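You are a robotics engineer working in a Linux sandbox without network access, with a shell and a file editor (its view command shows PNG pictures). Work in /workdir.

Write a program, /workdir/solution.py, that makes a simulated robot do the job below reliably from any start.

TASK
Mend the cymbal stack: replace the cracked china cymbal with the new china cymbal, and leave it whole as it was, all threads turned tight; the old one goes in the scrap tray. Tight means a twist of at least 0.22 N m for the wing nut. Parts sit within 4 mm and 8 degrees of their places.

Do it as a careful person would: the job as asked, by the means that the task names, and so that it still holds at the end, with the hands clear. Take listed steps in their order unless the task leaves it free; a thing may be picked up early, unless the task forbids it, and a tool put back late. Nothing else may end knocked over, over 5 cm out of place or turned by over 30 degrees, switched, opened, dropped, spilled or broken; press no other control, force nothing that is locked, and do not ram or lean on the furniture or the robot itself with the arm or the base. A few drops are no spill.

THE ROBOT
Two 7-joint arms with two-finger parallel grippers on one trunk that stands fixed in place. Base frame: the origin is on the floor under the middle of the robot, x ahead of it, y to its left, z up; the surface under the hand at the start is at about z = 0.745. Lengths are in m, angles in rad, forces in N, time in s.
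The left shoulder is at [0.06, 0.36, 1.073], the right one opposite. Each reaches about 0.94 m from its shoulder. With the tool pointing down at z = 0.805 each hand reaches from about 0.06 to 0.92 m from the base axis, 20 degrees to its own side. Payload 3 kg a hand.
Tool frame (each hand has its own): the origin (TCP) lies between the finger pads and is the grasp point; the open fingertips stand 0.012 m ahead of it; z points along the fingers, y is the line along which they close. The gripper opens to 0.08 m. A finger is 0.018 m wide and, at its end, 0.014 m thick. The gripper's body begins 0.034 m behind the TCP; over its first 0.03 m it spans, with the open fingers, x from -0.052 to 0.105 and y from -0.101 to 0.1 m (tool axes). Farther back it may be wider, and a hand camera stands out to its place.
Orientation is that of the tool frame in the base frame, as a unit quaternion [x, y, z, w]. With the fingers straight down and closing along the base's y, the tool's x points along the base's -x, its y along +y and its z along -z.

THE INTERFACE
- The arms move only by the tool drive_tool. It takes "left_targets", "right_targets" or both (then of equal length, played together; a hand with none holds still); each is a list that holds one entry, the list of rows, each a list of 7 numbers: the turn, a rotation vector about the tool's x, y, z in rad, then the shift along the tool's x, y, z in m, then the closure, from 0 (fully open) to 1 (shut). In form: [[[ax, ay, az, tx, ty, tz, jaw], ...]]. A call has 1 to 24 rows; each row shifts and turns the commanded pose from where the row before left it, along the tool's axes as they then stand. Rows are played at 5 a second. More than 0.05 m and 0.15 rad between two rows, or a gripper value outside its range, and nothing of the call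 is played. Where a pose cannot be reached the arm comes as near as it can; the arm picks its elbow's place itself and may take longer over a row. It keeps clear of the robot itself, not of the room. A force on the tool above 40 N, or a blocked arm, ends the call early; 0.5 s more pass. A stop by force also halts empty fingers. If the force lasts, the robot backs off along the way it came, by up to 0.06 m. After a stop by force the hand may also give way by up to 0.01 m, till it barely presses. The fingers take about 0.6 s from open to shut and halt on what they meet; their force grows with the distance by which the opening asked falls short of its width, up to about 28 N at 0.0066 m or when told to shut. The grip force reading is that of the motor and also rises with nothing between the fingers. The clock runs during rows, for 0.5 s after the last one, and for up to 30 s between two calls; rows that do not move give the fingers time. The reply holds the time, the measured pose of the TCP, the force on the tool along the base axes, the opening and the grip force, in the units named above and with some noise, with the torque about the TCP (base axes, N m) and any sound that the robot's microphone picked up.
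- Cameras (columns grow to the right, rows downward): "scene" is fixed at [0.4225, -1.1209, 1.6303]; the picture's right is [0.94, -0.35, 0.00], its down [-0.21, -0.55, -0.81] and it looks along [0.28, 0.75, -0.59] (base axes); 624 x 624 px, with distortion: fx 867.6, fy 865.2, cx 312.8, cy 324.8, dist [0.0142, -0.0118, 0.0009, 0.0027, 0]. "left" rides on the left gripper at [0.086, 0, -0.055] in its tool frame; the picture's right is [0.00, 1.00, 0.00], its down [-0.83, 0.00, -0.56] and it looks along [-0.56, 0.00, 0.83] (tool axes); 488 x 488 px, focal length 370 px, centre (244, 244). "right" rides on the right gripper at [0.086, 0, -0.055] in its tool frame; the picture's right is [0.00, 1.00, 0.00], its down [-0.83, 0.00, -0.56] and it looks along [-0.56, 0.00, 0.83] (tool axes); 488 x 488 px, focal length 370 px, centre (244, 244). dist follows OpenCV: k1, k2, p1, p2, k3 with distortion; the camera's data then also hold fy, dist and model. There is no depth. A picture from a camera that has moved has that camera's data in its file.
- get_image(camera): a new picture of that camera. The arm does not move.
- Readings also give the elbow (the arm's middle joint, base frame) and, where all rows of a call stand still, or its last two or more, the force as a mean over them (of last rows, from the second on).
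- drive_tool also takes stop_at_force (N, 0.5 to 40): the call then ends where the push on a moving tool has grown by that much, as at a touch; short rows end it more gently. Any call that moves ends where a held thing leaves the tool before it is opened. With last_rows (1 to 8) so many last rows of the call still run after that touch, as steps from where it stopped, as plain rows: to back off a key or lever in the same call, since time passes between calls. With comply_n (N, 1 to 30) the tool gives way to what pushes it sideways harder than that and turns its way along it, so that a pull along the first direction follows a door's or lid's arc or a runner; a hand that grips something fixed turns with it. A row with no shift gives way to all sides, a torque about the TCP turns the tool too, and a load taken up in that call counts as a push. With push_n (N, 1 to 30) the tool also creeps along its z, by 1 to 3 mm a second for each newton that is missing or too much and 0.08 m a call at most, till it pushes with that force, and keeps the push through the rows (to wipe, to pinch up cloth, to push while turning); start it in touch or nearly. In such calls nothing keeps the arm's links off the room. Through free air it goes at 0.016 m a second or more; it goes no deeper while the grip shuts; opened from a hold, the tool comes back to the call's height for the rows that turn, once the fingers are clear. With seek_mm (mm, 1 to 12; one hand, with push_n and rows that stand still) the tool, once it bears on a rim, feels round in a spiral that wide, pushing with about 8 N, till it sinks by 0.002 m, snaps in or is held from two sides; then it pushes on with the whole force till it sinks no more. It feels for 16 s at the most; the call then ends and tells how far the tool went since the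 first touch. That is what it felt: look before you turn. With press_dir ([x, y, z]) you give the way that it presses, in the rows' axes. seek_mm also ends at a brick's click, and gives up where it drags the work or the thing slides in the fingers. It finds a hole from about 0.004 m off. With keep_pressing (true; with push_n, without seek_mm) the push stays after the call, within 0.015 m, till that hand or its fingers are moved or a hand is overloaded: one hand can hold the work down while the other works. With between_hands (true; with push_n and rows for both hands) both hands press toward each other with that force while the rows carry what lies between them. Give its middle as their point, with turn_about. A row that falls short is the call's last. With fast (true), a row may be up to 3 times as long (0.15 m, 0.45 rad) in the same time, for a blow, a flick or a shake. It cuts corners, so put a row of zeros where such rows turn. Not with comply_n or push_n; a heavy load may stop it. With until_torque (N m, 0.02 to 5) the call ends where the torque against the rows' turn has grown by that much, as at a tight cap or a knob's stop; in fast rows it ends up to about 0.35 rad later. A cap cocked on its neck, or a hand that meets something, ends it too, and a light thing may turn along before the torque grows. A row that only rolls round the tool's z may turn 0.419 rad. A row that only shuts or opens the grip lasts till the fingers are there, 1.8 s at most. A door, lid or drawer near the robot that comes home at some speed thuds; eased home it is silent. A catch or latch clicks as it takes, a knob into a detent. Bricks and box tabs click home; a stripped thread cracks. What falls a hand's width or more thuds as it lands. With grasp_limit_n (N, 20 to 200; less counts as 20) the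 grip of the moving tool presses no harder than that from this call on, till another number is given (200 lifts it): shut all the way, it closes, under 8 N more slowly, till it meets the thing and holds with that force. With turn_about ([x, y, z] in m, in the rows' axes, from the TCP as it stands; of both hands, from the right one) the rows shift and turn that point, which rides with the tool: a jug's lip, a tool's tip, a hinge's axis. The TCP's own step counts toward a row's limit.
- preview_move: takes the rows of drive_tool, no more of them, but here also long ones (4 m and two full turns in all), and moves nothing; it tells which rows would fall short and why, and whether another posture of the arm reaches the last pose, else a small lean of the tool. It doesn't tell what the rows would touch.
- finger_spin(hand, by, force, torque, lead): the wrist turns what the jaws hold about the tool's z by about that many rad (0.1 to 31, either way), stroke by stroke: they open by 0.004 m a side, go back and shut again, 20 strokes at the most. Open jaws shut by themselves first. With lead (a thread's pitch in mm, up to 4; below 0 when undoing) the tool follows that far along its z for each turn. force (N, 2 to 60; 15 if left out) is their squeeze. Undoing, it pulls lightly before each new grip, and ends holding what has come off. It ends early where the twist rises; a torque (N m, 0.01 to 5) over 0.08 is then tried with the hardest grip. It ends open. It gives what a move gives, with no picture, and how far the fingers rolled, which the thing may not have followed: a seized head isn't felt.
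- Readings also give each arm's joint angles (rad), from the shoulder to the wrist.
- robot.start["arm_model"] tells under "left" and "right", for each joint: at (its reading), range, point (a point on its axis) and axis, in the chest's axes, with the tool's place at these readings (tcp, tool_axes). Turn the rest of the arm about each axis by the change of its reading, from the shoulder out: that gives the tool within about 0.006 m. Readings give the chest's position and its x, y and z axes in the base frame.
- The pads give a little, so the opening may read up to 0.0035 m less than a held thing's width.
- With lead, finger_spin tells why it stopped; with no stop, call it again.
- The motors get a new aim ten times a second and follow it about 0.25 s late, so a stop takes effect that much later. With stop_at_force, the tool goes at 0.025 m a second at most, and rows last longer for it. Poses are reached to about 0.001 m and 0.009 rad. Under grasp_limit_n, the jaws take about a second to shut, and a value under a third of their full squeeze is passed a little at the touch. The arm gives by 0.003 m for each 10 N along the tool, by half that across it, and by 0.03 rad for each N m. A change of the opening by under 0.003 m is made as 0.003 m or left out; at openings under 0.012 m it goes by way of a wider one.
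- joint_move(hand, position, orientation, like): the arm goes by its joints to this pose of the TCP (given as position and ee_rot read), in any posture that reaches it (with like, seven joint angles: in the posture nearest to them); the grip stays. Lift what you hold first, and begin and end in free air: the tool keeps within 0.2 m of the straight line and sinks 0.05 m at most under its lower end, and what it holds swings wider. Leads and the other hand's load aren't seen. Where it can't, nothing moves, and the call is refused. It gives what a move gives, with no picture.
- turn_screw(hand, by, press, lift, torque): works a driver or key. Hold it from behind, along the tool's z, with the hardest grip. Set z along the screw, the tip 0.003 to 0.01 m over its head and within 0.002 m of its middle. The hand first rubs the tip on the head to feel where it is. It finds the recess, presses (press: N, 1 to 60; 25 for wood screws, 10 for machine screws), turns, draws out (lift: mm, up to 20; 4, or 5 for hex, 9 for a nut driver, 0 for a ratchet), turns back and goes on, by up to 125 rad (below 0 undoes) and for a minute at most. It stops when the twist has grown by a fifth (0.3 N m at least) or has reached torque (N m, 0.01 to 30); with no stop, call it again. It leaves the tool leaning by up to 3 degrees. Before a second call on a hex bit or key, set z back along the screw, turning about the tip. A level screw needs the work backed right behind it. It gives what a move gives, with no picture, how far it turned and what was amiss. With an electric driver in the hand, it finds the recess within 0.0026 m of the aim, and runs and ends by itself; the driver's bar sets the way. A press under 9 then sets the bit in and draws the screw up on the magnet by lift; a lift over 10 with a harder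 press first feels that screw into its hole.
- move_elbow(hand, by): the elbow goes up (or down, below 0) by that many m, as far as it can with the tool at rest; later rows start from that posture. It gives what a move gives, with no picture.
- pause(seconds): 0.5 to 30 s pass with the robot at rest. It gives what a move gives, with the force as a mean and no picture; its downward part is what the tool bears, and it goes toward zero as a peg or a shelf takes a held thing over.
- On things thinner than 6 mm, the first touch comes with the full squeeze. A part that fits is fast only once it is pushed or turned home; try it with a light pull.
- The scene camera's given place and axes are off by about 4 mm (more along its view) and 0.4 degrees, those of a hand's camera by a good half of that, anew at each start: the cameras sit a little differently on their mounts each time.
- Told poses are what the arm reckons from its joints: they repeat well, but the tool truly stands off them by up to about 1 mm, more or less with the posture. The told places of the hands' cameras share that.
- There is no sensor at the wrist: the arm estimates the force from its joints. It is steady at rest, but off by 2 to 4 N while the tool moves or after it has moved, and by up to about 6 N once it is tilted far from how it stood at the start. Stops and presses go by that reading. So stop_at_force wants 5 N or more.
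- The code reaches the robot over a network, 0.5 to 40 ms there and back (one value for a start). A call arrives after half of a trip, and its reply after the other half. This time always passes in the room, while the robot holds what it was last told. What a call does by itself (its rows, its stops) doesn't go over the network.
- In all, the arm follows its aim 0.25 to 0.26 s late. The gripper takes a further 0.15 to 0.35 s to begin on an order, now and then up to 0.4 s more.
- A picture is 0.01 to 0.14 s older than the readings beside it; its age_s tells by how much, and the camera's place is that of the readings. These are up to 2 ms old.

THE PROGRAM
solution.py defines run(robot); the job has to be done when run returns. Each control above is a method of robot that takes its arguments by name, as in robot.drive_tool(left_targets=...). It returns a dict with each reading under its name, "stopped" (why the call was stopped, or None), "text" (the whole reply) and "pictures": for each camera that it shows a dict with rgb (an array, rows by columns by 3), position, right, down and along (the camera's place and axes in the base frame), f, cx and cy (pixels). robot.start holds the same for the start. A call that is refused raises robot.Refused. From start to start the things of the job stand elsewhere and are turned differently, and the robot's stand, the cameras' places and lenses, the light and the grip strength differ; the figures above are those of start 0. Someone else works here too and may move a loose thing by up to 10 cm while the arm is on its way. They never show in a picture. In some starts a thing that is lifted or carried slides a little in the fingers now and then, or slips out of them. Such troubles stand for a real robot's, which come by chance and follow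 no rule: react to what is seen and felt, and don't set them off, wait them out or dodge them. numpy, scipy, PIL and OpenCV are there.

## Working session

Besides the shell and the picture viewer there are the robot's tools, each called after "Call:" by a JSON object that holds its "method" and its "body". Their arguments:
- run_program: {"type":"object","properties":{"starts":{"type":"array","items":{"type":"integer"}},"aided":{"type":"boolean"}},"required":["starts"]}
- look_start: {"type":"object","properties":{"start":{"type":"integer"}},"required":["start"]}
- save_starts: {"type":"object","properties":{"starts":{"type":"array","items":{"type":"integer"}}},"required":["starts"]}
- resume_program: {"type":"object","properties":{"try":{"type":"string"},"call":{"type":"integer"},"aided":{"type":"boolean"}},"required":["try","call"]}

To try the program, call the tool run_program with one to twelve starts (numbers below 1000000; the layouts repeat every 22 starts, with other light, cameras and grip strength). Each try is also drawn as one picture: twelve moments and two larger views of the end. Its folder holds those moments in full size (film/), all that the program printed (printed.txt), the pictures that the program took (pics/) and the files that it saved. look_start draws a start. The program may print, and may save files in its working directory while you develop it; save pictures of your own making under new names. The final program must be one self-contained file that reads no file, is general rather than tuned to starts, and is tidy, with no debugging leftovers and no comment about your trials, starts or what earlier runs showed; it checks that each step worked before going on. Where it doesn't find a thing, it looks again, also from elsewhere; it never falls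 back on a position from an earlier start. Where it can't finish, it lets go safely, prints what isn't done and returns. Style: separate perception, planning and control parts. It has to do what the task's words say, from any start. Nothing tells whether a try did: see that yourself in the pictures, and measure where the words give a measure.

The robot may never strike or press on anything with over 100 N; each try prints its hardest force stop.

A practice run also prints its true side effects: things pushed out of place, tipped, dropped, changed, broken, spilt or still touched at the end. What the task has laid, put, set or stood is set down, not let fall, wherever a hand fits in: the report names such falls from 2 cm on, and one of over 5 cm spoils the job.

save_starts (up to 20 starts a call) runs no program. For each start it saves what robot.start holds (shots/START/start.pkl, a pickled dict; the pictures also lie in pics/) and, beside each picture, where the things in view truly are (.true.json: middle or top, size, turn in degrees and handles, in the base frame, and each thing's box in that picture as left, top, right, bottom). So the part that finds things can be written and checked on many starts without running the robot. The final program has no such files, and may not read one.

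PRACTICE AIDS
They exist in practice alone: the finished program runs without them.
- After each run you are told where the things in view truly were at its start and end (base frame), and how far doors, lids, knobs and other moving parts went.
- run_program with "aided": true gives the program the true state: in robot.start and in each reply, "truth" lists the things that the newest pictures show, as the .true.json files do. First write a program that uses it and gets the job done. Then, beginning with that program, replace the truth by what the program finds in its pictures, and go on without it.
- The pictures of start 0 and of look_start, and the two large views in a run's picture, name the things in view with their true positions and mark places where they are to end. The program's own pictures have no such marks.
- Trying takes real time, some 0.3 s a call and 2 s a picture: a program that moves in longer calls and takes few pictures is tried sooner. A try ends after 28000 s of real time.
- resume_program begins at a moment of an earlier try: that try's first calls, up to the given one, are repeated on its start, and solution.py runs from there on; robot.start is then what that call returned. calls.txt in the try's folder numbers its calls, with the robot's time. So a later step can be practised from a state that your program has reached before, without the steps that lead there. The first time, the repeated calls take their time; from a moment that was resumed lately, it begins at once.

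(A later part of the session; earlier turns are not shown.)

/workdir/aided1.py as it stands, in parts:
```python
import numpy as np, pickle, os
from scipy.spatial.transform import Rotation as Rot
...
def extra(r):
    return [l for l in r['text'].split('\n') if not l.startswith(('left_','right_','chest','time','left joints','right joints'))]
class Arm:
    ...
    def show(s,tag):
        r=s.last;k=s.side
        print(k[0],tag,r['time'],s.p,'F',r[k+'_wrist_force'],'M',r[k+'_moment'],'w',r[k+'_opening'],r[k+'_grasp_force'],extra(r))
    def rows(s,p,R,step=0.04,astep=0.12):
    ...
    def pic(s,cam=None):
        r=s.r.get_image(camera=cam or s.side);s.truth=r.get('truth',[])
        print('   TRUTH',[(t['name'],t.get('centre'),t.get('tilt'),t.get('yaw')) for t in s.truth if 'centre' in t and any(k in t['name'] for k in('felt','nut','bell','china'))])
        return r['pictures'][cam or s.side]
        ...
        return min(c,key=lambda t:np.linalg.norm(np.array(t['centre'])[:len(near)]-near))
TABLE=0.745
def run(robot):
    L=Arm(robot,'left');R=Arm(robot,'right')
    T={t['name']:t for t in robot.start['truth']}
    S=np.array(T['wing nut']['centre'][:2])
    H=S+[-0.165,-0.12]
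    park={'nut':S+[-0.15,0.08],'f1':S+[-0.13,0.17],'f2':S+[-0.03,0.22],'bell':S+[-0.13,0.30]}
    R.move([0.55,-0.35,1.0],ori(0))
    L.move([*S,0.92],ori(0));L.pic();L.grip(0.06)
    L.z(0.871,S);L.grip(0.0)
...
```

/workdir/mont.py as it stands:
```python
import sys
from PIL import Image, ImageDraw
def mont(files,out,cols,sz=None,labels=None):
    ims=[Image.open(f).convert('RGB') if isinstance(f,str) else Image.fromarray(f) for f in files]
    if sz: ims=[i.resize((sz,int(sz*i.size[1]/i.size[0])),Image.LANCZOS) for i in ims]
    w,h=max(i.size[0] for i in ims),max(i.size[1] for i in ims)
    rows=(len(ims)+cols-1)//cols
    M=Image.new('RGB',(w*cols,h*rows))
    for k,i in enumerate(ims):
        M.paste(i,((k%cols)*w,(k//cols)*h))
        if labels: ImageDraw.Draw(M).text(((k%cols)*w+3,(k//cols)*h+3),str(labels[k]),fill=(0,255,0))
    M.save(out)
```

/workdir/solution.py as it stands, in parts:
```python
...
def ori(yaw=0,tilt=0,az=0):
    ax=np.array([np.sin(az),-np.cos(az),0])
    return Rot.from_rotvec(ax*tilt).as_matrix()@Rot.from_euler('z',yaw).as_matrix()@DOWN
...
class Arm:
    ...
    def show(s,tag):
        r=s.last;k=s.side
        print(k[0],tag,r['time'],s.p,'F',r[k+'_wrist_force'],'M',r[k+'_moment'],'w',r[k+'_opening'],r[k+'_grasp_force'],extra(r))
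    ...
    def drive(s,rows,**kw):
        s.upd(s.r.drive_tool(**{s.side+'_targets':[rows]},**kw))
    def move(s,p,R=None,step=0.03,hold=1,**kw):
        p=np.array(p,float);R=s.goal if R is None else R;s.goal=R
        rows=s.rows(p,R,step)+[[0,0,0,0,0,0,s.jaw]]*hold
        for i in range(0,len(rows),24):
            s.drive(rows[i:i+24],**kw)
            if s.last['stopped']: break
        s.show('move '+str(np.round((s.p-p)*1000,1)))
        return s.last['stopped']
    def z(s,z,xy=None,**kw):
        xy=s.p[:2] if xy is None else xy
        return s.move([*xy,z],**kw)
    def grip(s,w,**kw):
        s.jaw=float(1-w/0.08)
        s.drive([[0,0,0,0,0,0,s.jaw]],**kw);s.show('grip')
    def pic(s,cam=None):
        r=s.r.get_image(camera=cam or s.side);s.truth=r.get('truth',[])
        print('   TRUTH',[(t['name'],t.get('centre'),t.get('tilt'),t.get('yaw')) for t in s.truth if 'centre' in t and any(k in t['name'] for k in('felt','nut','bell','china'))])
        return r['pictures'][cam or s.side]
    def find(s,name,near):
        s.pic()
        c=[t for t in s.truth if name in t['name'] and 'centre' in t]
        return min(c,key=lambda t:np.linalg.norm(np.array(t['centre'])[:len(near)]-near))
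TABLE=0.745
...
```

```bash
cd /workdir; sed -n 1,75p runs/006_start2/printed.txt | sed 's/ cymbal//g; s/stops so far[^]]*N.//' | cut -c1-260
```

```text
r move [-0.2  0.6  0. ] 2.5 [ 0.5498 -0.3494  1.    ] F [-1.5, 0.0, -0.6] M [-0.04, -0.16, 0.1] w 0.0799 0.1 []
l move [-0.2  0.  -1.6] 6.0 [0.8348 0.195  0.9184] F [0.5, 1.1, 0.5] M [0.06, 0.11, 0.08] w 0.0799 0.1 []
   TRUTH [('cymbal felt', [0.835, 0.195, 0.845], 0, -90.0), ('new china', [0.86, -0.05, 0.796], 0, -90.0), ('small bell', [0.835, 0.195, 0.823], 0, -90.0), ('wing nut', [0.835, 0.195, 0.865], 0, -90.0), ('cracked china', [0.835, 0.195, 0.801], 0, -90.0)]
l grip 7.2 [0.8348 0.1951 0.9186] F [0.6, 0.8, 0.7] M [0.09, 0.07, 0.16] w 0.0599 0.1 []
l move [-0.4  0.5  0.6] 8.3 [0.8346 0.1955 0.8716] F [-0.1, -0.2, 0.0] M [0.14, -0.05, 0.08] w 0.0599 0.1 []
l grip 9.9 [0.8347 0.1943 0.8717] F [-0.5, -3.0, -0.6] M [0.31, 0.06, 0.08] w 0.0443 43.8 []
l spin 76.5 [0.8351 0.194  0.8746] F [1.4, -0.1, 0.5] M [0.16, 0.26, -0.09] w 0.0678 0.0 ['fingers rolled: -14.137', 'strokes: 6']
l spin 141.9 [0.8351 0.1939 0.876 ] F [1.2, -1.1, 0.6] M [0.21, 0.24, 0.07] w 0.0678 0.0 ['fingers rolled: -12.566', 'strokes: 5']
l spin 205.8 [0.8345 0.1947 0.8843] F [0.9, -0.7, 0.0] M [0.25, 0.22, 0.01] w 0.0448 17.1 ['fingers rolled: -12.566', 'strokes: 5', 'stopped: it has come off its thread and is still held']
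l move [-0.1  0.3 -0.2] 206.7 [0.8344 0.195  0.8998] F [0.5, -0.5, 0.9] M [0.22, 0.13, 0.06] w 0.0443 41.7 []
   TRUTH [('cymbal felt', [0.835, 0.195, 0.845], 0, -90.0), ('new china', [0.86, -0.05, 0.796], 0, -90.0), ('small bell', [0.835, 0.195, 0.823], 0, -90.0), ('wing nut', [0.835, 0.195, 0.894], 1, 0.0), ('cracked china', [0.835, 0.195, 0.801], 0, -90.0)]
l move [-0.7  0.2 -0.5] 210.2 [0.8343 0.1952 0.8995] F [1.6, 0.2, -0.2] M [-0.02, 0.27, 0.15] w 0.0443 42.6 []
   TRUTH [('cymbal felt', [0.835, 0.195, 0.845], 0, -90.0), ('new china', [0.86, -0.05, 0.796], 0, -90.0), ('small bell', [0.835, 0.195, 0.823], 0, -90.0), ('wing nut', [0.834, 0.195, 0.893], 1, -92.0), ('cracked china', [0.835, 0.195, 0.801], 0, -90.0)]
l move [0.5 0.6 0.1] 212.2 [0.6855 0.2756 0.8996] F [0.8, -1.1, -0.8] M [0.17, 0.31, 0.14] w 0.0443 41.9 []
l move [ 0.9  0.1 -0.3] 213.9 [0.6859 0.2751 0.7737] F [1.0, 0.2, 0.0] M [0.09, 0.17, 0.25] w 0.0443 42.3 []
   TRUTH [('cymbal felt', [0.835, 0.195, 0.845], 0, -90.0), ('new china', [0.86, -0.05, 0.796], 0, -90.0), ('small bell', [0.835, 0.195, 0.823], 0, -90.0), ('wing nut', [0.686, 0.275, 0.768], 1, -92.0), ('cracked china', [0.835, 0.195, 0.801], 0, -90.0)]
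l move [ 0.9 -0.7  8. ] 215.5 [0.6859 0.2743 0.762 ] F [0.1, 0.9, 0.0] M [0.15, -0.03, 0.17] w 0.0443 42.5 ["stopped in row 5 (left hand): the force on the tool changed by as much as was asked; the commanded pose now lies on the row's line, as far along as the
l grip 216.6 [0.6854 0.2752 0.7621] F [-0.3, 0.2, -0.2] M [0.16, -0.08, 0.1] w 0.0705 0.1 []
l move [ 0.5  0.4 -0.2] 217.7 [0.6855 0.2754 0.8118] F [1.5, -0.2, 0.6] M [0.19, 0.26, 0.05] w 0.0705 0.0 []
   TRUTH [('cymbal felt', [0.835, 0.195, 0.845], 0, -90.0), ('new china', [0.86, -0.05, 0.796], 0, -90.0), ('small bell', [0.835, 0.195, 0.823], 0, -90.0), ('wing nut', [0.685, 0.276, 0.756], 0, -92.0), ('cracked china', [0.835, 0.195, 0.801], 0, -90.0)]
l move [ 0.1 -0.6  0.7] 219.0 [0.6856 0.2748 0.9007] F [0.7, 0.4, -0.2] M [0.13, 0.16, 0.11] w 0.0705 0.1 []
l move [-0.3 -0.3 -0.7] 221.1 [0.8347 0.1947 0.9   ] F [1.4, -1.0, -1.2] M [0.29, 0.2, 0.05] w 0.0705 0.0 []
l move [ 0.5  0.2 -0.2] 221.9 [0.8355 0.1952 0.9008] F [0.0, -0.2, -0.5] M [0.16, 0.14, 0.11] w 0.0705 0.2 []
   TRUTH [('cymbal felt', [0.835, 0.195, 0.845], 0, -90.0), ('new china', [0.86, -0.05, 0.796], 0, -90.0), ('small bell', [0.835, 0.195, 0.823], 0, -90.0), ('wing nut', [0.685, 0.276, 0.756], 0, -92.0), ('cracked china', [0.835, 0.195, 0.801], 0, -90.0)]
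l move [-0.2 -0.1  0.2] 222.9 [0.8348 0.1949 0.8812] F [1.2, -0.5, 0.9] M [0.21, 0.22, 0.2] w 0.0705 0.1 []
l move [-0.4 -0.1  0.2] 224.0 [0.8346 0.1949 0.8512] F [1.5, -0.4, 0.2] M [0.22, 0.23, 0.06] w 0.0705 0.1 []
l grip 225.5 [0.8351 0.1945 0.8513] F [1.4, -2.5, 0.5] M [0.3, 0.4, 0.04] w 0.0281 44.2 []
   TRUTH [('cymbal felt', [0.835, 0.195, 0.845], 0, -90.0), ('new china', [0.86, -0.05, 0.796], 0, -90.0), ('small bell', [0.835, 0.195, 0.823], 0, -90.0), ('wing nut', [0.685, 0.276, 0.756], 0, -92.0), ('cracked china', [0.835, 0.195, 0.801], 0, -90.0)]
l move [ 0.9  0.3 -0.3] 227.9 [0.8359 0.1953 0.8947] F [1.3, -0.2, -17.7] M [0.14, 0.23, 0.04] w 0.0284 43.9 []
   TRUTH [('cymbal felt', [0.835, 0.196, 0.889], 0, -90.0), ('new china', [0.86, -0.05, 0.796], 0, -90.0), ('small bell', [0.835, 0.196, 0.861], 0, -91.0), ('wing nut', [0.685, 0.276, 0.756], 0, -92.0), ('cracked china', [0.835, 0.196, 0.838], 0, -91.0)]
l move [ 20.1 -25.    1.5] 230.1 [0.7251 0.34   0.8962] F [-1.0, -0.7, -6.0] M [0.25, -0.05, 0.17] w 0.0262 44.2 ['(the readings are from after the stop); the commanded pose is now the measured one']
l move [ 16.9 -21.6 102.2] 231.1 [0.7219 0.3434 0.8742] F [0.9, -1.5, 0.2] M [0.23, 0.16, 0.17] w 0.0235 44.2 ['(the readings are from after the stop); the commanded pose is now the measured one']
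   TRUTH [('cymbal felt', [0.72, 0.34, 0.816], 0, -103.0), ('cymbal felt', [0.721, 0.344, 0.868], 0, -90.0), ('new china', [0.86, -0.05, 0.796], 0, -90.0), ('small bell', [0.721, 0.34, 0.814], 1, -104.0), ('wing nut', [0.486, 0.063, 0.127], 72, -39.0), ('crack
l move [ 16.8 -21.3 121. ] 232.1 [0.7218 0.3437 0.873 ] F [1.5, -1.5, 1.7] M [0.38, 0.21, 0.08] w 0.0235 43.7 ['heard: thud', ', "stopped in row 3 (left hand): the force on the tool changed by as much as was asked; the commanded pose now lies on the row's line
l grip 234.4 [0.7216 0.3434 0.8721] F [1.1, -1.6, 1.4] M [0.35, 0.16, 0.17] w 0.0702 0.0 [']
l move [ 6.7 -6.6 25.1] 236.1 [0.7117 0.3584 0.8351] F [2.0, 0.7, 4.9] M [-0.05, 0.12, 0.17] w 0.0702 0.1 ['(the readings are from after the stop); the commanded pose is now the measured one']
   TRUTH [('cymbal felt', [0.72, 0.34, 0.813], 2, -102.0), ('cymbal felt', [0.726, 0.458, 0.754], 180, 120.0), ('new china', [0.86, -0.05, 0.796], 0, -90.0), ('small bell', [0.72, 0.34, 0.812], 2, -104.0), ('wing nut', [0.554, -0.014, 0.013], 111, -19.0), ('cr
l move [-0.8 -0.4  0.1] 237.4 [0.7109 0.358  0.9001] F [1.6, -0.1, -0.1] M [0.15, 0.27, 0.1] w 0.0702 0.0 [']
l move [-0.2 -1.4  0.2] 239.5 [0.8348 0.1936 0.9003] F [0.7, 1.0, 0.2] M [0.03, 0.22, 0.18] w 0.0702 0.1 [']
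l move [-0.5  1.2  0.1] 240.4 [0.8345 0.1962 0.8851] F [0.9, 0.3, -0.3] M [0.06, 0.16, 0.12] w 0.0702 0.2 [']
   TRUTH [('cymbal felt', [0.726, 0.458, 0.754], 180, 120.0), ('new china', [0.86, -0.05, 0.796], 0, -90.0), ('small bell', [0.719, 0.34, 0.814], 0, -104.0), ('wing nut', [0.554, -0.014, 0.013], 111, -19.0), ('cracked china', [0.72, 0.339, 0.792], 0, -107.0)]
l move [-0.1  0.2 -0.9] 242.6 [0.7189 0.3402 0.8641] F [1.4, -0.2, 0.4] M [0.12, 0.09, 0.06] w 0.0702 0.1 [']
l move [ 0.6 -1.1 -0.1] 243.4 [0.7196 0.3389 0.8349] F [1.6, -0.5, 0.6] M [0.22, 0.21, 0.1] w 0.0702 0.0 [']
l grip 245.1 [0.7196 0.3389 0.8349] F [1.5, -0.2, 0.6] M [0.23, 0.2, 0.18] w 0.0486 43.6 [']
   TRUTH [('cymbal felt', [0.721, 0.34, 0.816], 0, -102.0), ('cymbal felt', [0.726, 0.458, 0.754], 180, 120.0), ('new china', [0.86, -0.05, 0.796], 0, -90.0), ('small bell', [0.719, 0.339, 0.814], 0, -104.0), ('wing nut', [0.554, -0.014, 0.013], 111, -19.0), (
l move [-0.4  0.8  0.3] 247.4 [0.7186 0.3408 0.9053] F [1.4, -0.3, -1.4] M [0.18, 0.12, 0.04] w 0.0486 44.5 [']
   TRUTH [('cymbal felt', [0.726, 0.458, 0.754], 180, 120.0), ('new china', [0.86, -0.05, 0.796], 0, -90.0), ('small bell', [0.718, 0.341, 0.885], 1, -105.0), ('wing nut', [0.554, -0.014, 0.013], 111, -19.0), ('cracked china', [0.72, 0.339, 0.792], 0, -107.0)]
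l move [ 0.1  0.3 -0.4] 249.4 [0.7051 0.4953 0.9049] F [1.3, -0.7, -0.9] M [0.2, 0.27, 0.09] w 0.0486 44.6 [']
l move [ 0.5 -0.3  2.4] 251.3 [0.7055 0.4947 0.7844] F [1.0, -1.9, 6.3] M [-0.09, 0.13, 0.11] w 0.0494 43.7 [']
   TRUTH [('cymbal felt', [0.727, 0.458, 0.753], 179, 121.0), ('new china', [0.86, -0.05, 0.796], 0, -90.0), ('small bell', [0.705, 0.494, 0.766], 7, -105.0), ('wing nut', [0.554, -0.014, 0.013], 111, -19.0), ('cracked china', [0.72, 0.339, 0.792], 0, -107.0)]
l move [ 0.3 -0.2 22.3] 252.2 [0.7053 0.4948 0.7843] F [2.0, -0.8, 0.3] M [0.12, 0.25, 0.03] w 0.0497 43.9 [', "stopped in row 2 (left hand): the force on the tool changed by as much as was asked; the commanded pose now lies on the row's line, as far along as 
l grip 253.3 [0.7052 0.4948 0.7843] F [1.4, 0.3, 0.6] M [0.1, 0.2, 0.13] w 0.0697 0.1 [']
l move [ 0.1 -0.6 -0.2] 254.4 [0.7051 0.4944 0.8198] F [2.2, 0.7, -0.1] M [-0.03, 0.32, 0.07] w 0.0697 0.1 [']
   TRUTH [('cymbal felt', [0.727, 0.458, 0.754], 180, 121.0), ('new china', [0.86, -0.05, 0.796], 0, -90.0), ('small bell', [0.705, 0.495, 0.767], 8, -106.0), ('wing nut', [0.554, -0.014, 0.013], 111, -19.0), ('cracked china', [0.72, 0.339, 0.792], 0, -107.0)]
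l move [-0.3  1.  -0.3] 255.7 [0.7048 0.4954 0.8997] F [0.3, -0.8, -0.1] M [0.14, 0.08, 0.03] w 0.0697 0.1 [']
l move [ 0.3 -0.6 -0.4] 258.8 [0.8353 0.1944 0.8996] F [1.5, -0.4, 0.7] M [0.24, 0.29, 0.11] w 0.0697 0.1 [']
l move [ 0.3  0.9 -0.2] 259.7 [0.8353 0.1959 0.8808] F [1.0, 0.8, -0.1] M [-0.02, 0.09, 0.09] w 0.0697 0.0 [']
   TRUTH [('cymbal felt', [0.727, 0.458, 0.754], 180, 121.0), ('new china', [0.86, -0.05, 0.796], 0, -90.0), ('small bell', [0.705, 0.495, 0.767], 8, -106.0), ('wing nut', [0.554, -0.014, 0.013], 111, -19.0), ('cracked china', [0.72, 0.339, 0.792], 0, -107.0)]
l move [ 0.3 -0.1  0.1] 262.6 [0.7273 0.4579 0.8611] F [2.0, 0.3, 0.7] M [0.17, 0.37, 0.04] w 0.0697 0.0 [']
l move [ 0.3 -0.1 -0.6] 263.7 [0.7273 0.4579 0.8304] F [0.4, -0.5, 0.0] M [0.1, 0.24, 0.07] w 0.0697 0.1 [']
l grip 265.2 [0.7273 0.4579 0.8303] F [0.6, -0.4, 0.0] M [0.07, 0.25, 0.08] w 0.0 33.9 [']
   TRUTH [('cymbal felt', [0.727, 0.458, 0.754], 180, 121.0), ('new china', [0.86, -0.05, 0.796], 0, -90.0), ('small bell', [0.705, 0.495, 0.767], 8, -106.0), ('wing nut', [0.554, -0.014, 0.013], 111, -19.0), ('cracked china', [0.72, 0.339, 0.792], 0, -107.0)]
l move [ 0.  -0.3 -0.1] 267.3 [0.727  0.4577 0.8949] F [0.9, -1.6, 0.4] M [0.19, 0.18, 0.17] w 0.0 34.1 [']
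   TRUTH [('cymbal felt', [0.721, 0.34, 0.816], 0, -102.0), ('cymbal felt', [0.727, 0.458, 0.754], 180, 121.0), ('new china', [0.86, -0.05, 0.796], 0, -90.0), ('small bell', [0.705, 0.495, 0.767], 8, -106.0), ('wing nut', [0.554, -0.014, 0.013], 111, -19.0), (
l move [0.7 0.1 0.2] 268.8 [0.8057 0.4151 0.8951] F [0.9, 0.3, 1.6] M [-0.01, 0.2, 0.04] w 0.0 33.8 [']
l move [-0.5  0.3 -0.3] 270.5 [0.8045 0.4153 0.7717] F [1.5, 0.3, 0.0] M [0.09, 0.21, 0.1] w 0.0 34.8 [']
   TRUTH [('cymbal felt', [0.727, 0.458, 0.754], 180, 121.0), ('new china', [0.86, -0.05, 0.796], 0, -90.0), ('small bell', [0.705, 0.495, 0.767], 8, -106.0), ('wing nut', [0.554, -0.014, 0.013], 111, -19.0), ('cracked china', [0.72, 0.339, 0.792], 0, -107.0)]
l move [-0.2  0.5  5.8] 272.1 [0.8048 0.4155 0.7578] F [1.6, 0.5, -0.3] M [0.12, 0.41, 0.13] w 0.0 34.6 [', "stopped in row 6 (left hand): the force on the tool changed by as much as was asked; the commanded pose now lies on the row's line, as far along as the
l grip 273.4 [0.8051 0.4152 0.7582] F [2.8, 0.8, 0.3] M [0.0, 0.32, 0.28] w 0.0694 0.1 [']
l move [ 0.8  1.7 -1.7] 274.5 [0.8058 0.4167 0.8083] F [6.8, 1.4, -4.5] M [0.36, 0.12, 0.46] w 0.0691 0.0 [']
   TRUTH [('cymbal felt', [0.727, 0.458, 0.754], 180, 121.0), ('new china', [0.86, -0.05, 0.796], 0, -90.0), ('small bell', [0.705, 0.495, 0.767], 8, -106.0), ('wing nut', [0.554, -0.014, 0.013], 111, -19.0), ('cracked china', [0.716, 0.337, 0.798], 18, -117.0
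l move [-1.3 -1.4  1.1] 276.1 [0.8045 0.4153 0.9011] F [-0.3, -0.1, 0.4] M [0.07, 0.04, -0.01] w 0.0694 0.1 [']
l move [-1.   0.   0.6] 278.5 [0.834  0.195  0.9017] F [1.3, -0.5, -0.6] M [0.22, 0.31, 0.19] w 0.0694 0.1 [']
l move [0.2 0.4 0.6] 279.6 [0.8352 0.1954 0.8656] F [1.6, 0.3, 0.6] M [0.1, 0.17, 0.03] w 0.0694 0.1 [']
   TRUTH [('cymbal felt', [0.727, 0.458, 0.754], 180, 121.0), ('new china', [0.86, -0.05, 0.796], 0, -90.0), ('small bell', [0.705, 0.495, 0.767], 8, -106.0), ('wing nut', [0.554, -0.014, 0.013], 111, -19.0), ('cracked china', [0.714, 0.336, 0.792], 0, -118.0)
```

View /workdir/runs/006_start2/film.png

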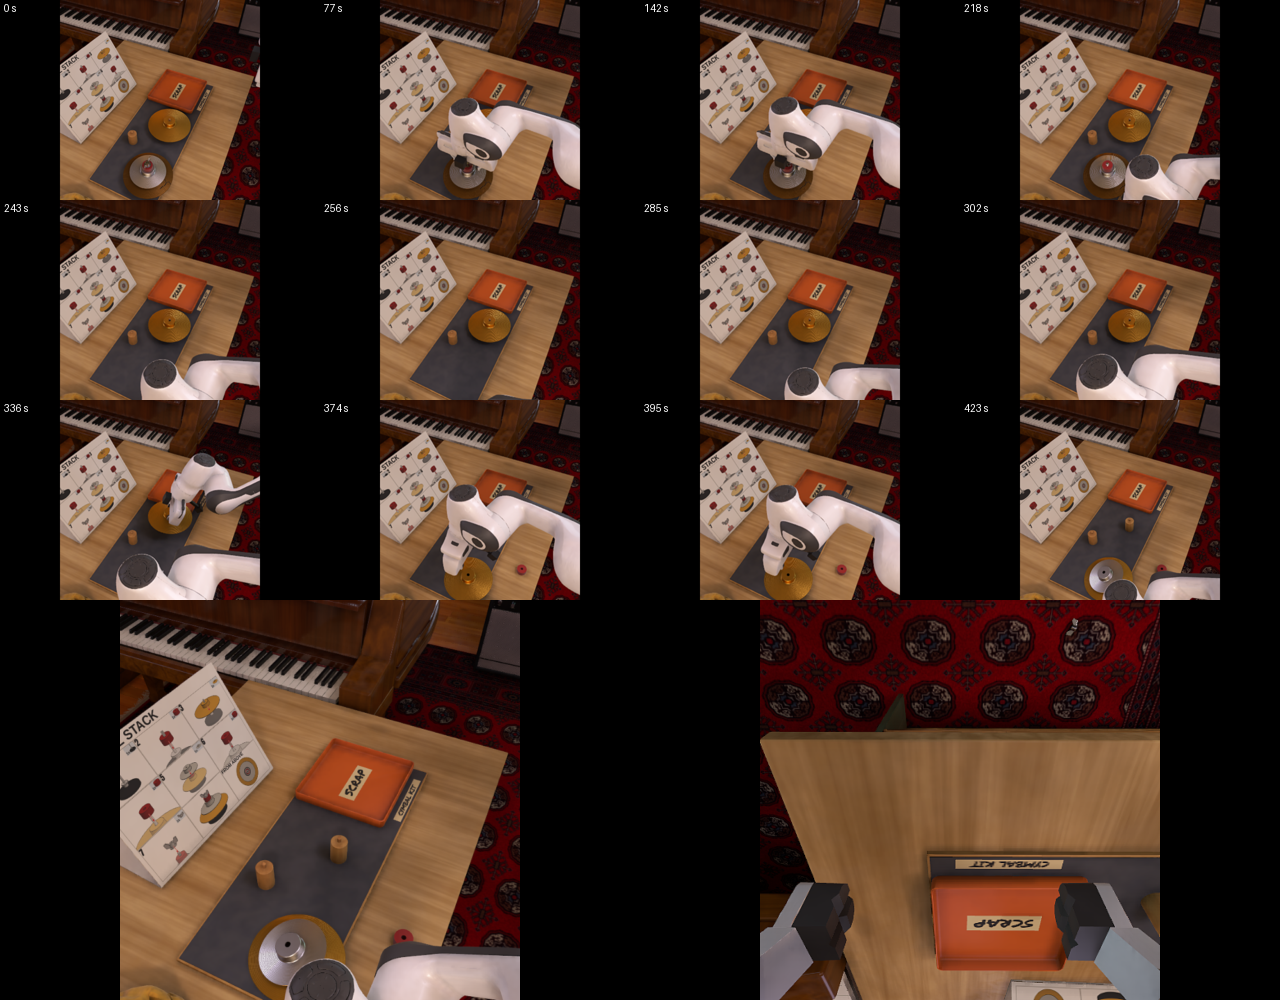

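```bash
cd /workdir; sed -n 14,28p runs/006_start2/calls.txt; ls runs/006_start2/pics/*.png | head -30 | xargs -n1 basename | tr '\n' ' '; python3 -c "
from mont import *
import glob
f=sorted(glob.glob('runs/006_start2/pics/*.png'))[3:]
f=f[:9]+f[14:20]
mont(f,'m1.png',5,390,[x[-14:] for x in f])"
python3 - <<'E'
s=open('/workdir/aided1.py').read()
s=s[:s.index('def run(robot)')]
s=s.replace("print(k[0],tag,r['time'],s.p,'F',r[k+'_wrist_force'],'M',r[k+'_moment'],'w',r[k+'_opening'],r[k+'_grasp_force'],extra(r))","print(k[0],tag,r['time'],'(%d)'%(time.time()-T0),s.p,'F',r[k+'_wrist_force'],'M',r[k+'_moment'],'w',r[k+'_opening'],r[k+'_grasp_force'],[e[:70] for e in extra(r) if not e.startswith('stops so')] or '')")
s=s.replace("import numpy as np, pickle, os","import numpy as np, pickle, os, time\nT0=time.time()")
s=s.replace("(t['name'],t.get('centre'),t.get('tilt'),t.get('yaw')) for t in s.truth if 'centre' in t and any(k in t['name'] for k in('felt','nut','bell','china'))]","(t['name'].replace('cymbal','').strip()[:5],*t.get('centre'),t.get('tilt'),t.get('yaw')) for t in s.truth if 'centre' in t and any(k in t['name'] for k in SHOW)]")
s=s.replace("TABLE=0.745","TABLE=0.745\nSHOW=['felt','nut','bell','china','stand']")
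open('/workdir/base2.py','w').write(s)
E
```

```text
14 212.2 s drive_tool
15 213.9 s drive_tool
16 213.9 s get_image
17 215.5 s drive_tool
18 216.6 s drive_tool
19 217.7 s drive_tool
20 217.7 s get_image
21 219.0 s drive_tool
22 221.1 s drive_tool
23 221.9 s drive_tool
24 222.0 s get_image
25 222.9 s drive_tool
26 224.0 s drive_tool
27 225.5 s drive_tool
28 225.5 s get_image
000_left.png 000_right.png 000_scene.png 004_left.png 015_left.png 017_left.png 020_left.png 025_left.png 029_left.png 033_left.png 035_left.png 039_left.png 043_left.png 047_left.png 052_left.png 054_left.png 057_left.png 061_left.png 066_left.png 070_left.png 072_left.png 076_left.png 080_left.png 084_left.png 089_left.png 091_left.png 094_left.png 098_left.png 101_left.png 104_left.png 
```

View /workdir/m1.png

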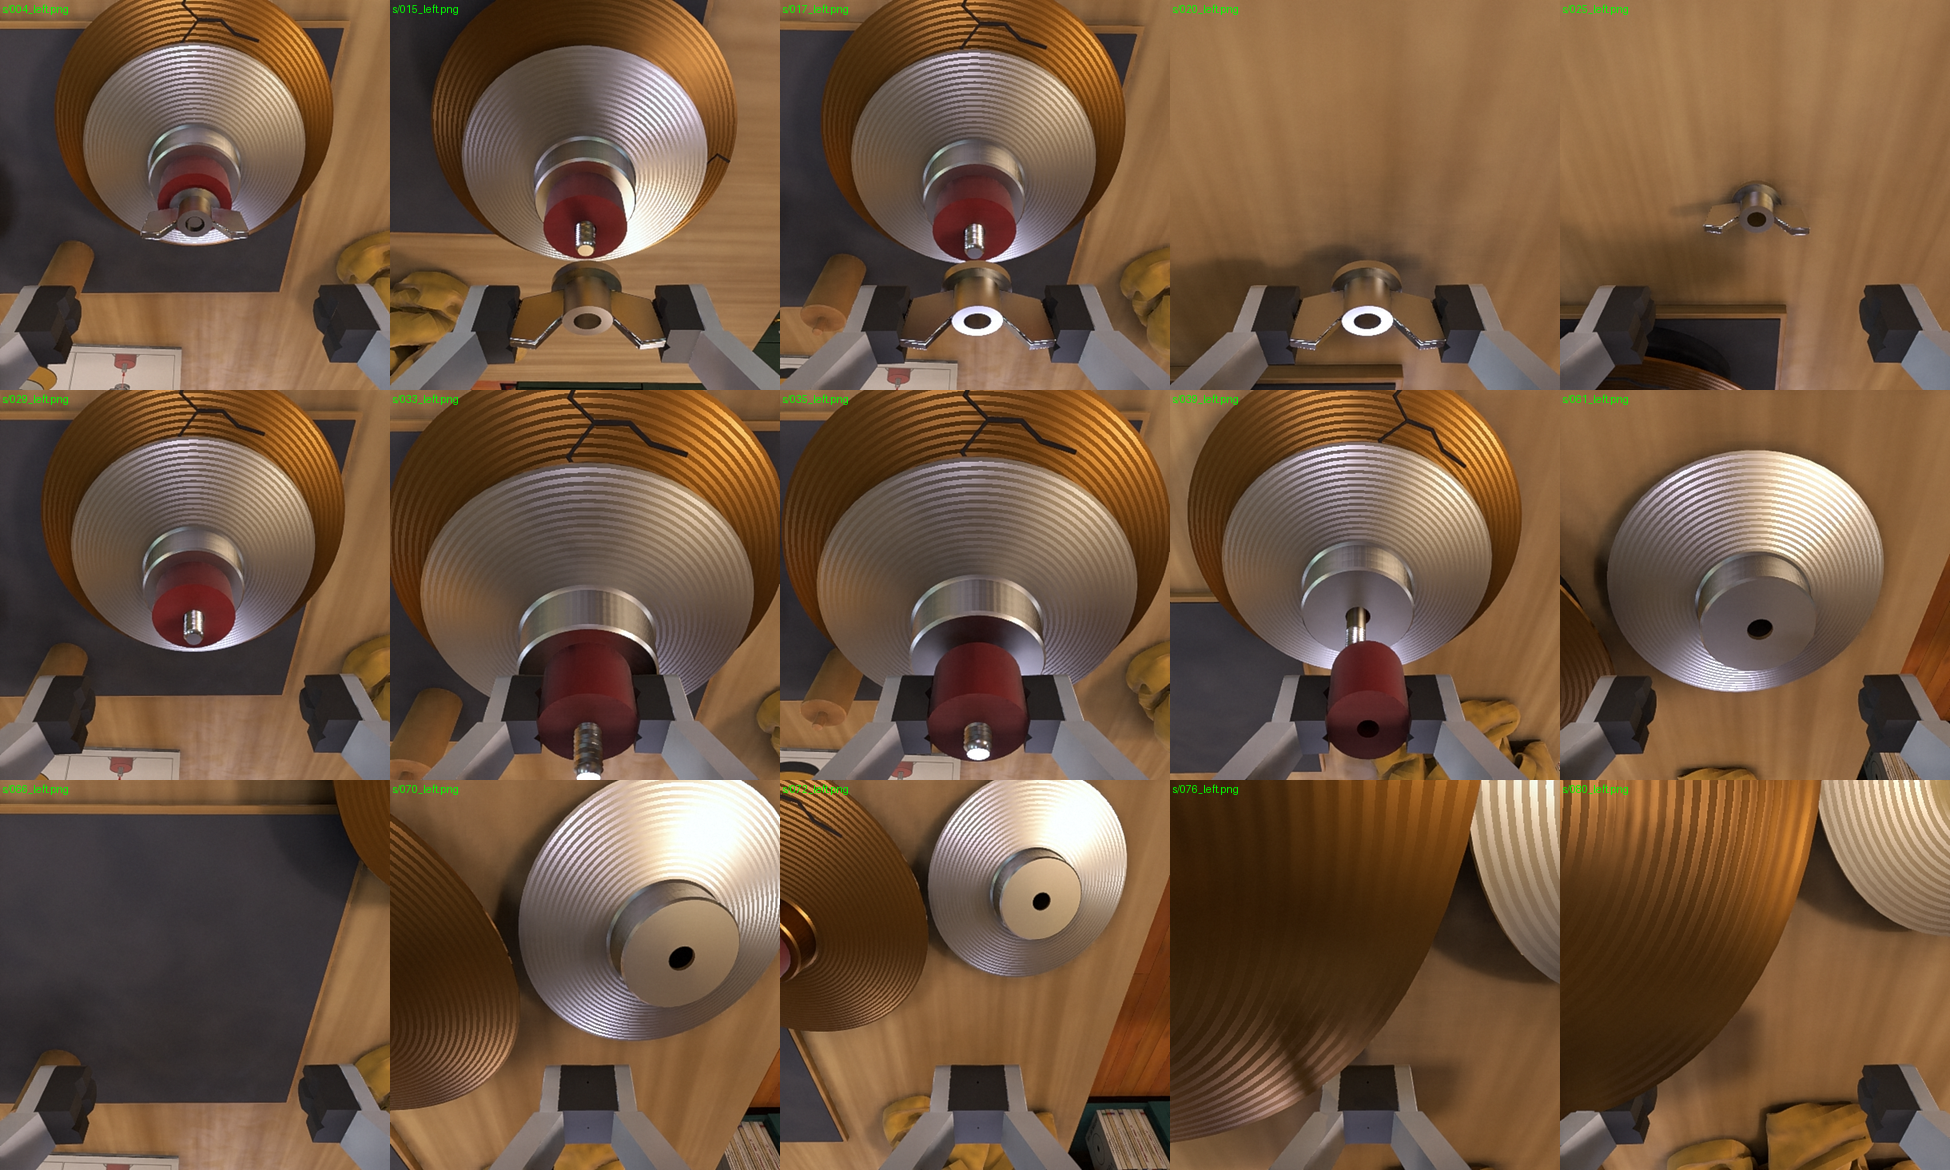

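```bash
cd /workdir; cat base2.py > solution.py; cat >> solution.py <<'E'
def run(robot):
    L=Arm(robot,'left');L.jaw=1-0.07/0.08;L.goal=ori(0)
    S=np.array([0.835,0.195])
    SHOW[:]=['felt','stand']
    for w in [0.034,0.033,0.032,0.030]:
        L.grip(0.045);L.z(0.851,S)
        L.grip(w)
        L.drive([[0,0,0,0,0,0,L.jaw]]*3);L.show('hold')
        for i in range(3):
            L.drive([[0,0,0,0,0,-0.001,L.jaw]]*2+[[0,0,0,0,0,0,L.jaw]]*3);L.show('up')
        L.pic()
        for i in range(2):
            L.drive([[0,0,0,0,0,0.001,L.jaw]]*3+[[0,0,0,0,0,0,L.jaw]]*3);L.show('down')
E
```

```text
(no output)
```

Call:
{"method": "resume_program", "body": {"try": "006_start2", "call": 26, "aided": true}}

```text
start 2: the program ran to its end; ended at 273 s after 40 calls; force stops 0; side effects: cs felt is still touched; picture: runs/007_start2/film.png
truly, at the start (base frame, m): cymbal felt middle [0.835, 0.195, 0.845], turned -90.0 degrees; new china cymbal middle [0.86, -0.05, 0.796], turned -90.0 degrees; small bell cymbal middle [0.835, 0.195, 0.823], turned -90.0 degrees; wing nut middle [0.835, 0.195, 0.865], turned -90.0 degrees; cracked china cymbal middle [0.835, 0.195, 0.801], turned -90.0 degrees; scrap top [0.915, -0.277, 0.758], turned -90.0 degrees
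truly, at the end (base frame, m): cymbal felt middle [0.835, 0.196, 0.846], turned -90.0 degrees; new china cymbal middle [0.86, -0.05, 0.796], turned -90.0 degrees; small bell cymbal middle [0.835, 0.195, 0.823], turned -90.0 degrees; cracked china cymbal middle [0.835, 0.195, 0.801], turned -90.0 degrees; scrap top [0.915, -0.277, 0.758], turned -90.0 degrees; table cymbal stand middle [0.835, 0.195, 0.81], turned -90.0 degrees; cymbal kit board middle [0.9, -0.05, 0.783], turned -90.0 degrees; yellow band t-shirt middle [1.012, 0.458, 0.78], its own corners (two of the hem, then the upper outer ends) [[1.054, 0.484, 0.746], [1.015, 0.447, 0.746], [0.899, 0.485, 0.746], [0.982, 0.494, 0.746]], the middle of its top edge [0.98, 0.479, 0.803], 16% lying open; scrap tray middle [0.915, -0.277, 0.766], turned -90.0 degrees
he tool; the comman']
l up 242.2 (457) [0.8349 0.1949 0.8534] F [0.7, 0.1, -0.3] M [0.14, 0.14, 0.1] w 0.034 5.2 
l up 243.7 (459) [0.835  0.1949 0.8555] F [0.9, -0.2, -0.4] M [0.23, 0.18, 0.1] w 0.0338 3.8 
l up 245.2 (461) [0.8347 0.1949 0.8578] F [1.5, -0.8, 0.1] M [0.18, 0.27, 0.0] w 0.034 5.8 
   TRUTH [('felt', 0.835, 0.195, 0.85, 0, -90.0), ('table', 0.835, 0.195, 0.81, 0, -90.0)]
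l down 246.9 (463) [0.8348 0.1949 0.8548] F [1.7, 0.5, 0.3] M [0.03, 0.26, -0.01] w 0.034 5.2 
l down 248.6 (469) [0.8352 0.1949 0.853 ] F [1.4, 0.9, 3.6] M [0.08, 0.27, 0.08] w 0.0335 3.7 
l grip 249.7 (471) [0.8349 0.1949 0.8511] F [1.8, 0.3, 0.4] M [0.13, 0.35, 0.11] w 0.0448 0.1 
l move [ 0.  -0.1  0.3] 250.6 (472) [0.835  0.1949 0.8513] F [1.7, 0.4, 0.3] M [0.13, 0.32, 0.11] w 0.0448 0.0 
l grip 251.7 (474) [0.835  0.1949 0.8514] F [1.7, -0.2, 0.5] M [0.13, 0.32, 0.11] w 0.0327 4.2 
l hold 252.8 (478) [0.835  0.1949 0.8515] F [1.7, 0.0, 0.7] M [0.14, 0.32, 0.12] w 0.0327 4.8 
l up 254.3 (482) [0.835  0.195  0.8531] F [1.7, 0.6, 0.6] M [0.19, 0.27, 0.17] w 0.0329 5.3 
l up 255.8 (484) [0.8348 0.1949 0.8551] F [0.9, -0.1, 0.5] M [0.1, 0.11, 0.09] w 0.0329 5.8 
l up 257.4 (486) [0.8349 0.1947 0.8572] F [1.0, 0.1, 0.3] M [0.13, 0.09, 0.08] w 0.0329 5.2 
   TRUTH [('felt', 0.835, 0.195, 0.849, 0, -90.0), ('table', 0.835, 0.195, 0.81, 0, -90.0)]
l down 259.1 (489) [0.835  0.1947 0.8545] F [0.5, 0.4, 0.5] M [0.11, 0.14, 0.12] w 0.0327 3.5 
l down 260.8 (495) [0.8355 0.1949 0.8538] F [-0.1, 1.1, 4.5] M [0.22, 0.14, 0.13] w 0.0327 3.6 
l grip 261.9 (498) [0.8354 0.1948 0.851 ] F [0.5, 1.1, 0.1] M [0.12, 0.26, 0.18] w 0.0446 0.0 
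l move [-0.2  0.7  0.3] 262.8 (499) [0.8348 0.1957 0.8513] F [1.2, 0.4, 0.6] M [0.23, 0.26, 0.12] w 0.0446 0.2 
l grip 263.9 (502) [0.8347 0.1947 0.8514] F [1.6, -2.0, 0.9] M [0.1, 0.3, 0.06] w 0.0302 2.7 
l hold 265.0 (505) [0.8347 0.1947 0.8514] F [1.6, -2.1, 0.8] M [0.09, 0.29, 0.06] w 0.0302 3.4 
l up 266.5 (510) [0.8348 0.1946 0.853 ] F [1.7, -2.6, 0.3] M [0.17, 0.26, 0.16] w 0.0302 3.6 
l up 268.0 (515) [0.8345 0.1945 0.8551] F [1.2, -0.1, 0.2] M [0.07, 0.39, 0.11] w 0.0305 4.1 
l up 269.5 (519) [0.8345 0.1946 0.8573] F [0.5, 0.3, 1.1] M [0.0, 0.19, 0.05] w 0.0305 3.7 
   TRUTH [('felt', 0.835, 0.196, 0.851, 0, -90.0), ('table', 0.835, 0.195, 0.81, 0, -90.0)]
l down 271.2 (524) [0.8344 0.1945 0.8547] F [1.7, 0.4, 0.8] M [0.04, 0.29, 0.13] w 0.0305 4.8 
l down 273.0 (529) [0.8344 0.1945 0.852 ] F [1.7, -3.4, 0.8] M [0.2, 0.24, 0.16] w 0.0302 3.2
```

```bash
cd /workdir; head -5 runs/007_start2/printed.txt; cat runs/007_start2/calls.txt | sed -n 24,32p;  python3 -c "
from mont import *
import glob
f=sorted(glob.glob('runs/007_start2/pics/*.png'))
print(f)
mont(f[-4:],'m1.png',4,None,[x[-14:] for x in f[-4:]])"
```

```text
l grip 225.1 (434) [0.8353 0.1951 0.8508] F [0.6, -0.5, 0.0] M [0.24, 0.22, 0.14] w 0.0454 0.0 
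l move [ 0.4  0.1 -0.2] 226.0 (434) [0.8354 0.1951 0.8508] F [0.7, -0.6, 0.1] M [0.25, 0.23, 0.15] w 0.0454 0.0 
l grip 227.1 (437) [0.8349 0.1948 0.8512] F [2.4, -1.0, 0.9] M [0.28, 0.31, 0.07] w 0.0321 1.8 
l hold 228.2 (440) [0.8349 0.1948 0.8512] F [2.4, -0.7, 0.8] M [0.24, 0.32, 0.06] w 0.0351 0.1 
l up 229.7 (441) [0.835  0.1948 0.8533] F [2.4, 0.6, 1.0] M [0.02, 0.28, 0.04] w 0.0351 0.0 
24 222.0 s get_image
25 222.9 s drive_tool
26 224.0 s drive_tool
27 225.1 s drive_tool
28 226.0 s drive_tool
29 227.1 s drive_tool
30 228.2 s drive_tool
31 229.7 s drive_tool
32 231.2 s drive_tool
['runs/007_start2/pics/041_left.png', 'runs/007_start2/pics/052_left.png', 'runs/007_start2/pics/063_left.png', 'runs/007_start2/pics/074_left.png']
```

View /workdir/m1.png

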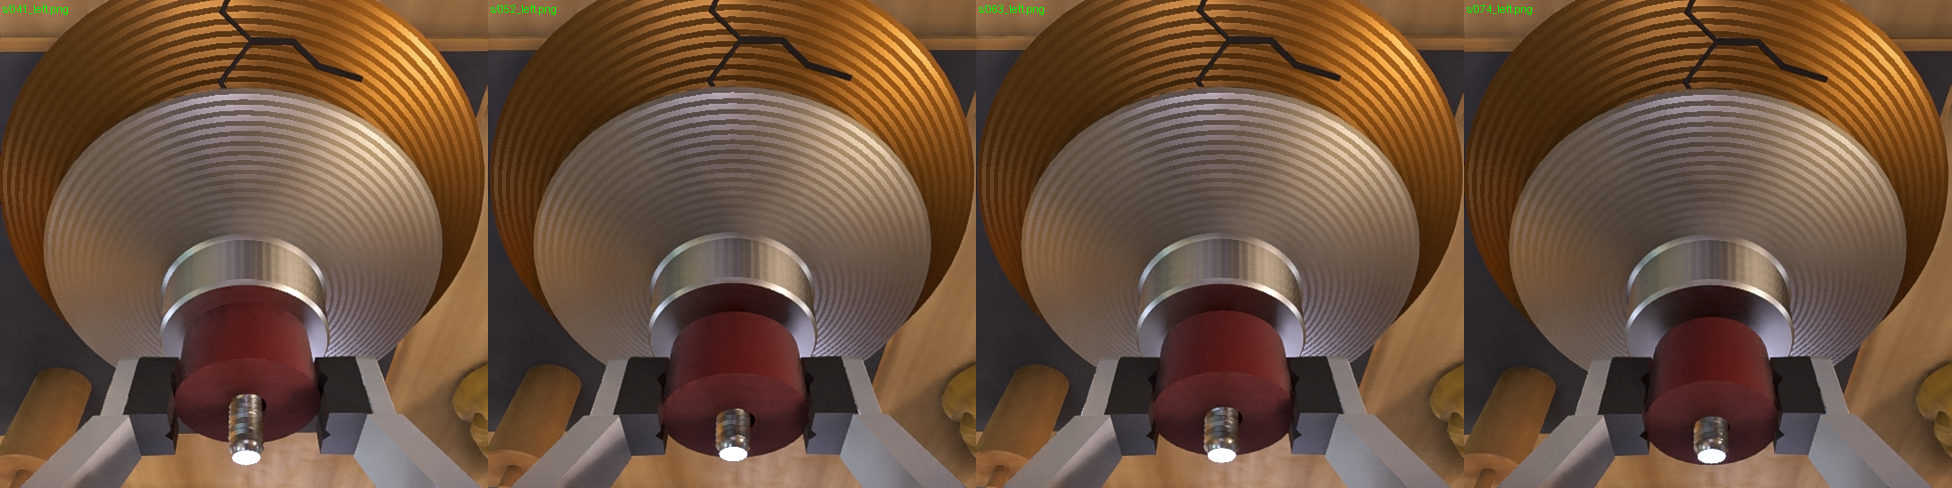

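```bash
cd /workdir; sed -n 5,16p runs/007_start2/printed.txt | cut -c1-150; cat base2.py > solution.py; cat >> solution.py <<'E'
def run(robot):
    L=Arm(robot,'left');L.jaw=1-0.07/0.08;L.goal=ori(0);R=Arm(robot,'right')
    S=np.array([0.835,0.195])
    H=S+[-0.165,-0.14]
    park={'nut':S+[-0.15,0.08],'f1':S+[-0.15,0.17],'f2':S+[-0.04,0.22],'bell':S+[-0.13,0.30]}
    def put(A,xy,z,R=None,w=0.07,up=0.05):
        A.move([*xy,A.p[2]],R);A.z(z+0.008,xy);assert A.z(z-0.008,xy,step=0.004,stop_at_force=5);A.grip(w);A.z(z+up,xy)
    def take(A,xy,z,name,clear,R=None,w=0):
        A.move([*xy,max(A.p[2],0.90)],R);A.z(z+0.05,xy);SHOW[:]=[name.split()[0],'stand'];t=A.find(name,xy if name!='felt' else [*xy,z]);xy=t['centre'][:2]
        A.z(z,xy);A.grip(w);assert not A.z(clear,xy,step=0.005,stop_at_force=8);A.pic()
    L.grip(0.032);assert not L.z(0.895,S,step=0.005,stop_at_force=8);L.pic()
    put(L,park['f1'],TABLE+0.015)
    take(L,S,0.835,'bell',0.905);put(L,park['bell'],TABLE+0.025)
    take(L,S,0.831,'felt',0.895,w=0.032);put(L,park['f2'],TABLE+0.015)
    take(L,S,0.815,'cracked',0.91);put(L,H,TABLE+0.029)
    L.z(0.90);L.move([*S,0.90]);L.pic();L.move([S[0]-0.1,S[1]+0.2,0.95]);L.pic()
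    tl=0.38
    take(R,H,TABLE+0.032,'cracked',0.87,ori(0,tl))
    tray=S+[0.08,-0.472]
    R.move([H[0],-0.25,0.87]);put(R,tray,0.758+0.032);R.pic()
    N=S+[0.025,-0.245]
    az=np.arctan2(N[1]+0.36,N[0]-0.06)
    take(R,N,0.813,'new china',0.87,ori(az,tl,az));put(R,H,TABLE+0.032)
    R.z(0.95);R.move([0.55,-0.35,1.0],ori(0))
    def mount(z,clear):
        L.move([*S,clear]);L.pic();L.z(z-0.005,S,step=0.004,stop_at_force=5);L.pic();assert L.p[2]<z+0.003;L.grip(0.07);L.z(0.90)
    take(L,H,TABLE+0.029,'new china',0.91);mount(0.815,0.91)
    take(L,park['f2'],TABLE+0.015,'felt',0.895,w=0.032);mount(0.831,0.895)
    take(L,park['bell'],TABLE+0.025,'bell',0.905);mount(0.835,0.905)
    take(L,park['f1'],TABLE+0.015,'felt',0.895,w=0.032);mount(0.851,0.895)
    take(L,park['nut'],TABLE+0.017,'nut',0.895)
    L.move([*S,0.895]);L.pic();L.z(0.872,S,step=0.004,stop_at_force=6);L.pic()
E
```

```text
l up 229.7 (441) [0.835  0.1948 0.8533] F [2.4, 0.6, 1.0] M [0.02, 0.28, 0.04] w 0.0351 0.0 
l up 231.2 (442) [0.8348 0.1948 0.8555] F [1.8, 0.8, 1.4] M [-0.03, 0.28, 0.05] w 0.0351 0.1 
l up 232.7 (443) [0.8348 0.1946 0.857 ] F [1.7, 0.6, 1.5] M [0.04, 0.34, 0.02] w 0.0351 0.0 
   TRUTH [('felt', 0.835, 0.195, 0.845, 0, -90.0), ('table', 0.835, 0.195, 0.81, 0, -90.0)]
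l down 234.5 (445) [0.8348 0.1949 0.8542] F [0.6, -0.1, 1.2] M [0.05, 0.31, 0.03] w 0.0351 0.0 
l down 236.2 (446) [0.835  0.195  0.8512] F [1.8, -0.3, 0.1] M [0.06, 0.37, 0.15] w 0.0351 0.1 
l grip 237.3 (447) [0.835  0.195  0.8512] F [1.9, -0.1, 0.1] M [0.04, 0.39, 0.15] w 0.0451 0.1 
l move [0.  0.  0.2] 238.2 (447) [0.835  0.195  0.8512] F [1.2, 0.0, -0.1] M [0.16, 0.29, 0.09] w 0.0451 0.1 
l grip 239.3 (449) [0.835  0.1951 0.8513] F [1.4, 0.1, 0.0] M [0.16, 0.3, 0.09] w 0.0338 2.9 
l hold 240.7 (454) [0.835  0.195  0.8514] F [1.2, 0.0, -0.1] M [0.15, 0.25, 0.11] w 0.0338 4.4 ['stopped in row 3 (left hand): the held thing left the
l up 242.2 (457) [0.8349 0.1949 0.8534] F [0.7, 0.1, -0.3] M [0.14, 0.14, 0.1] w 0.034 5.2 
l up 243.7 (459) [0.835  0.1949 0.8555] F [0.9, -0.2, -0.4] M [0.23, 0.18, 0.1] w 0.0338 3.8 
```

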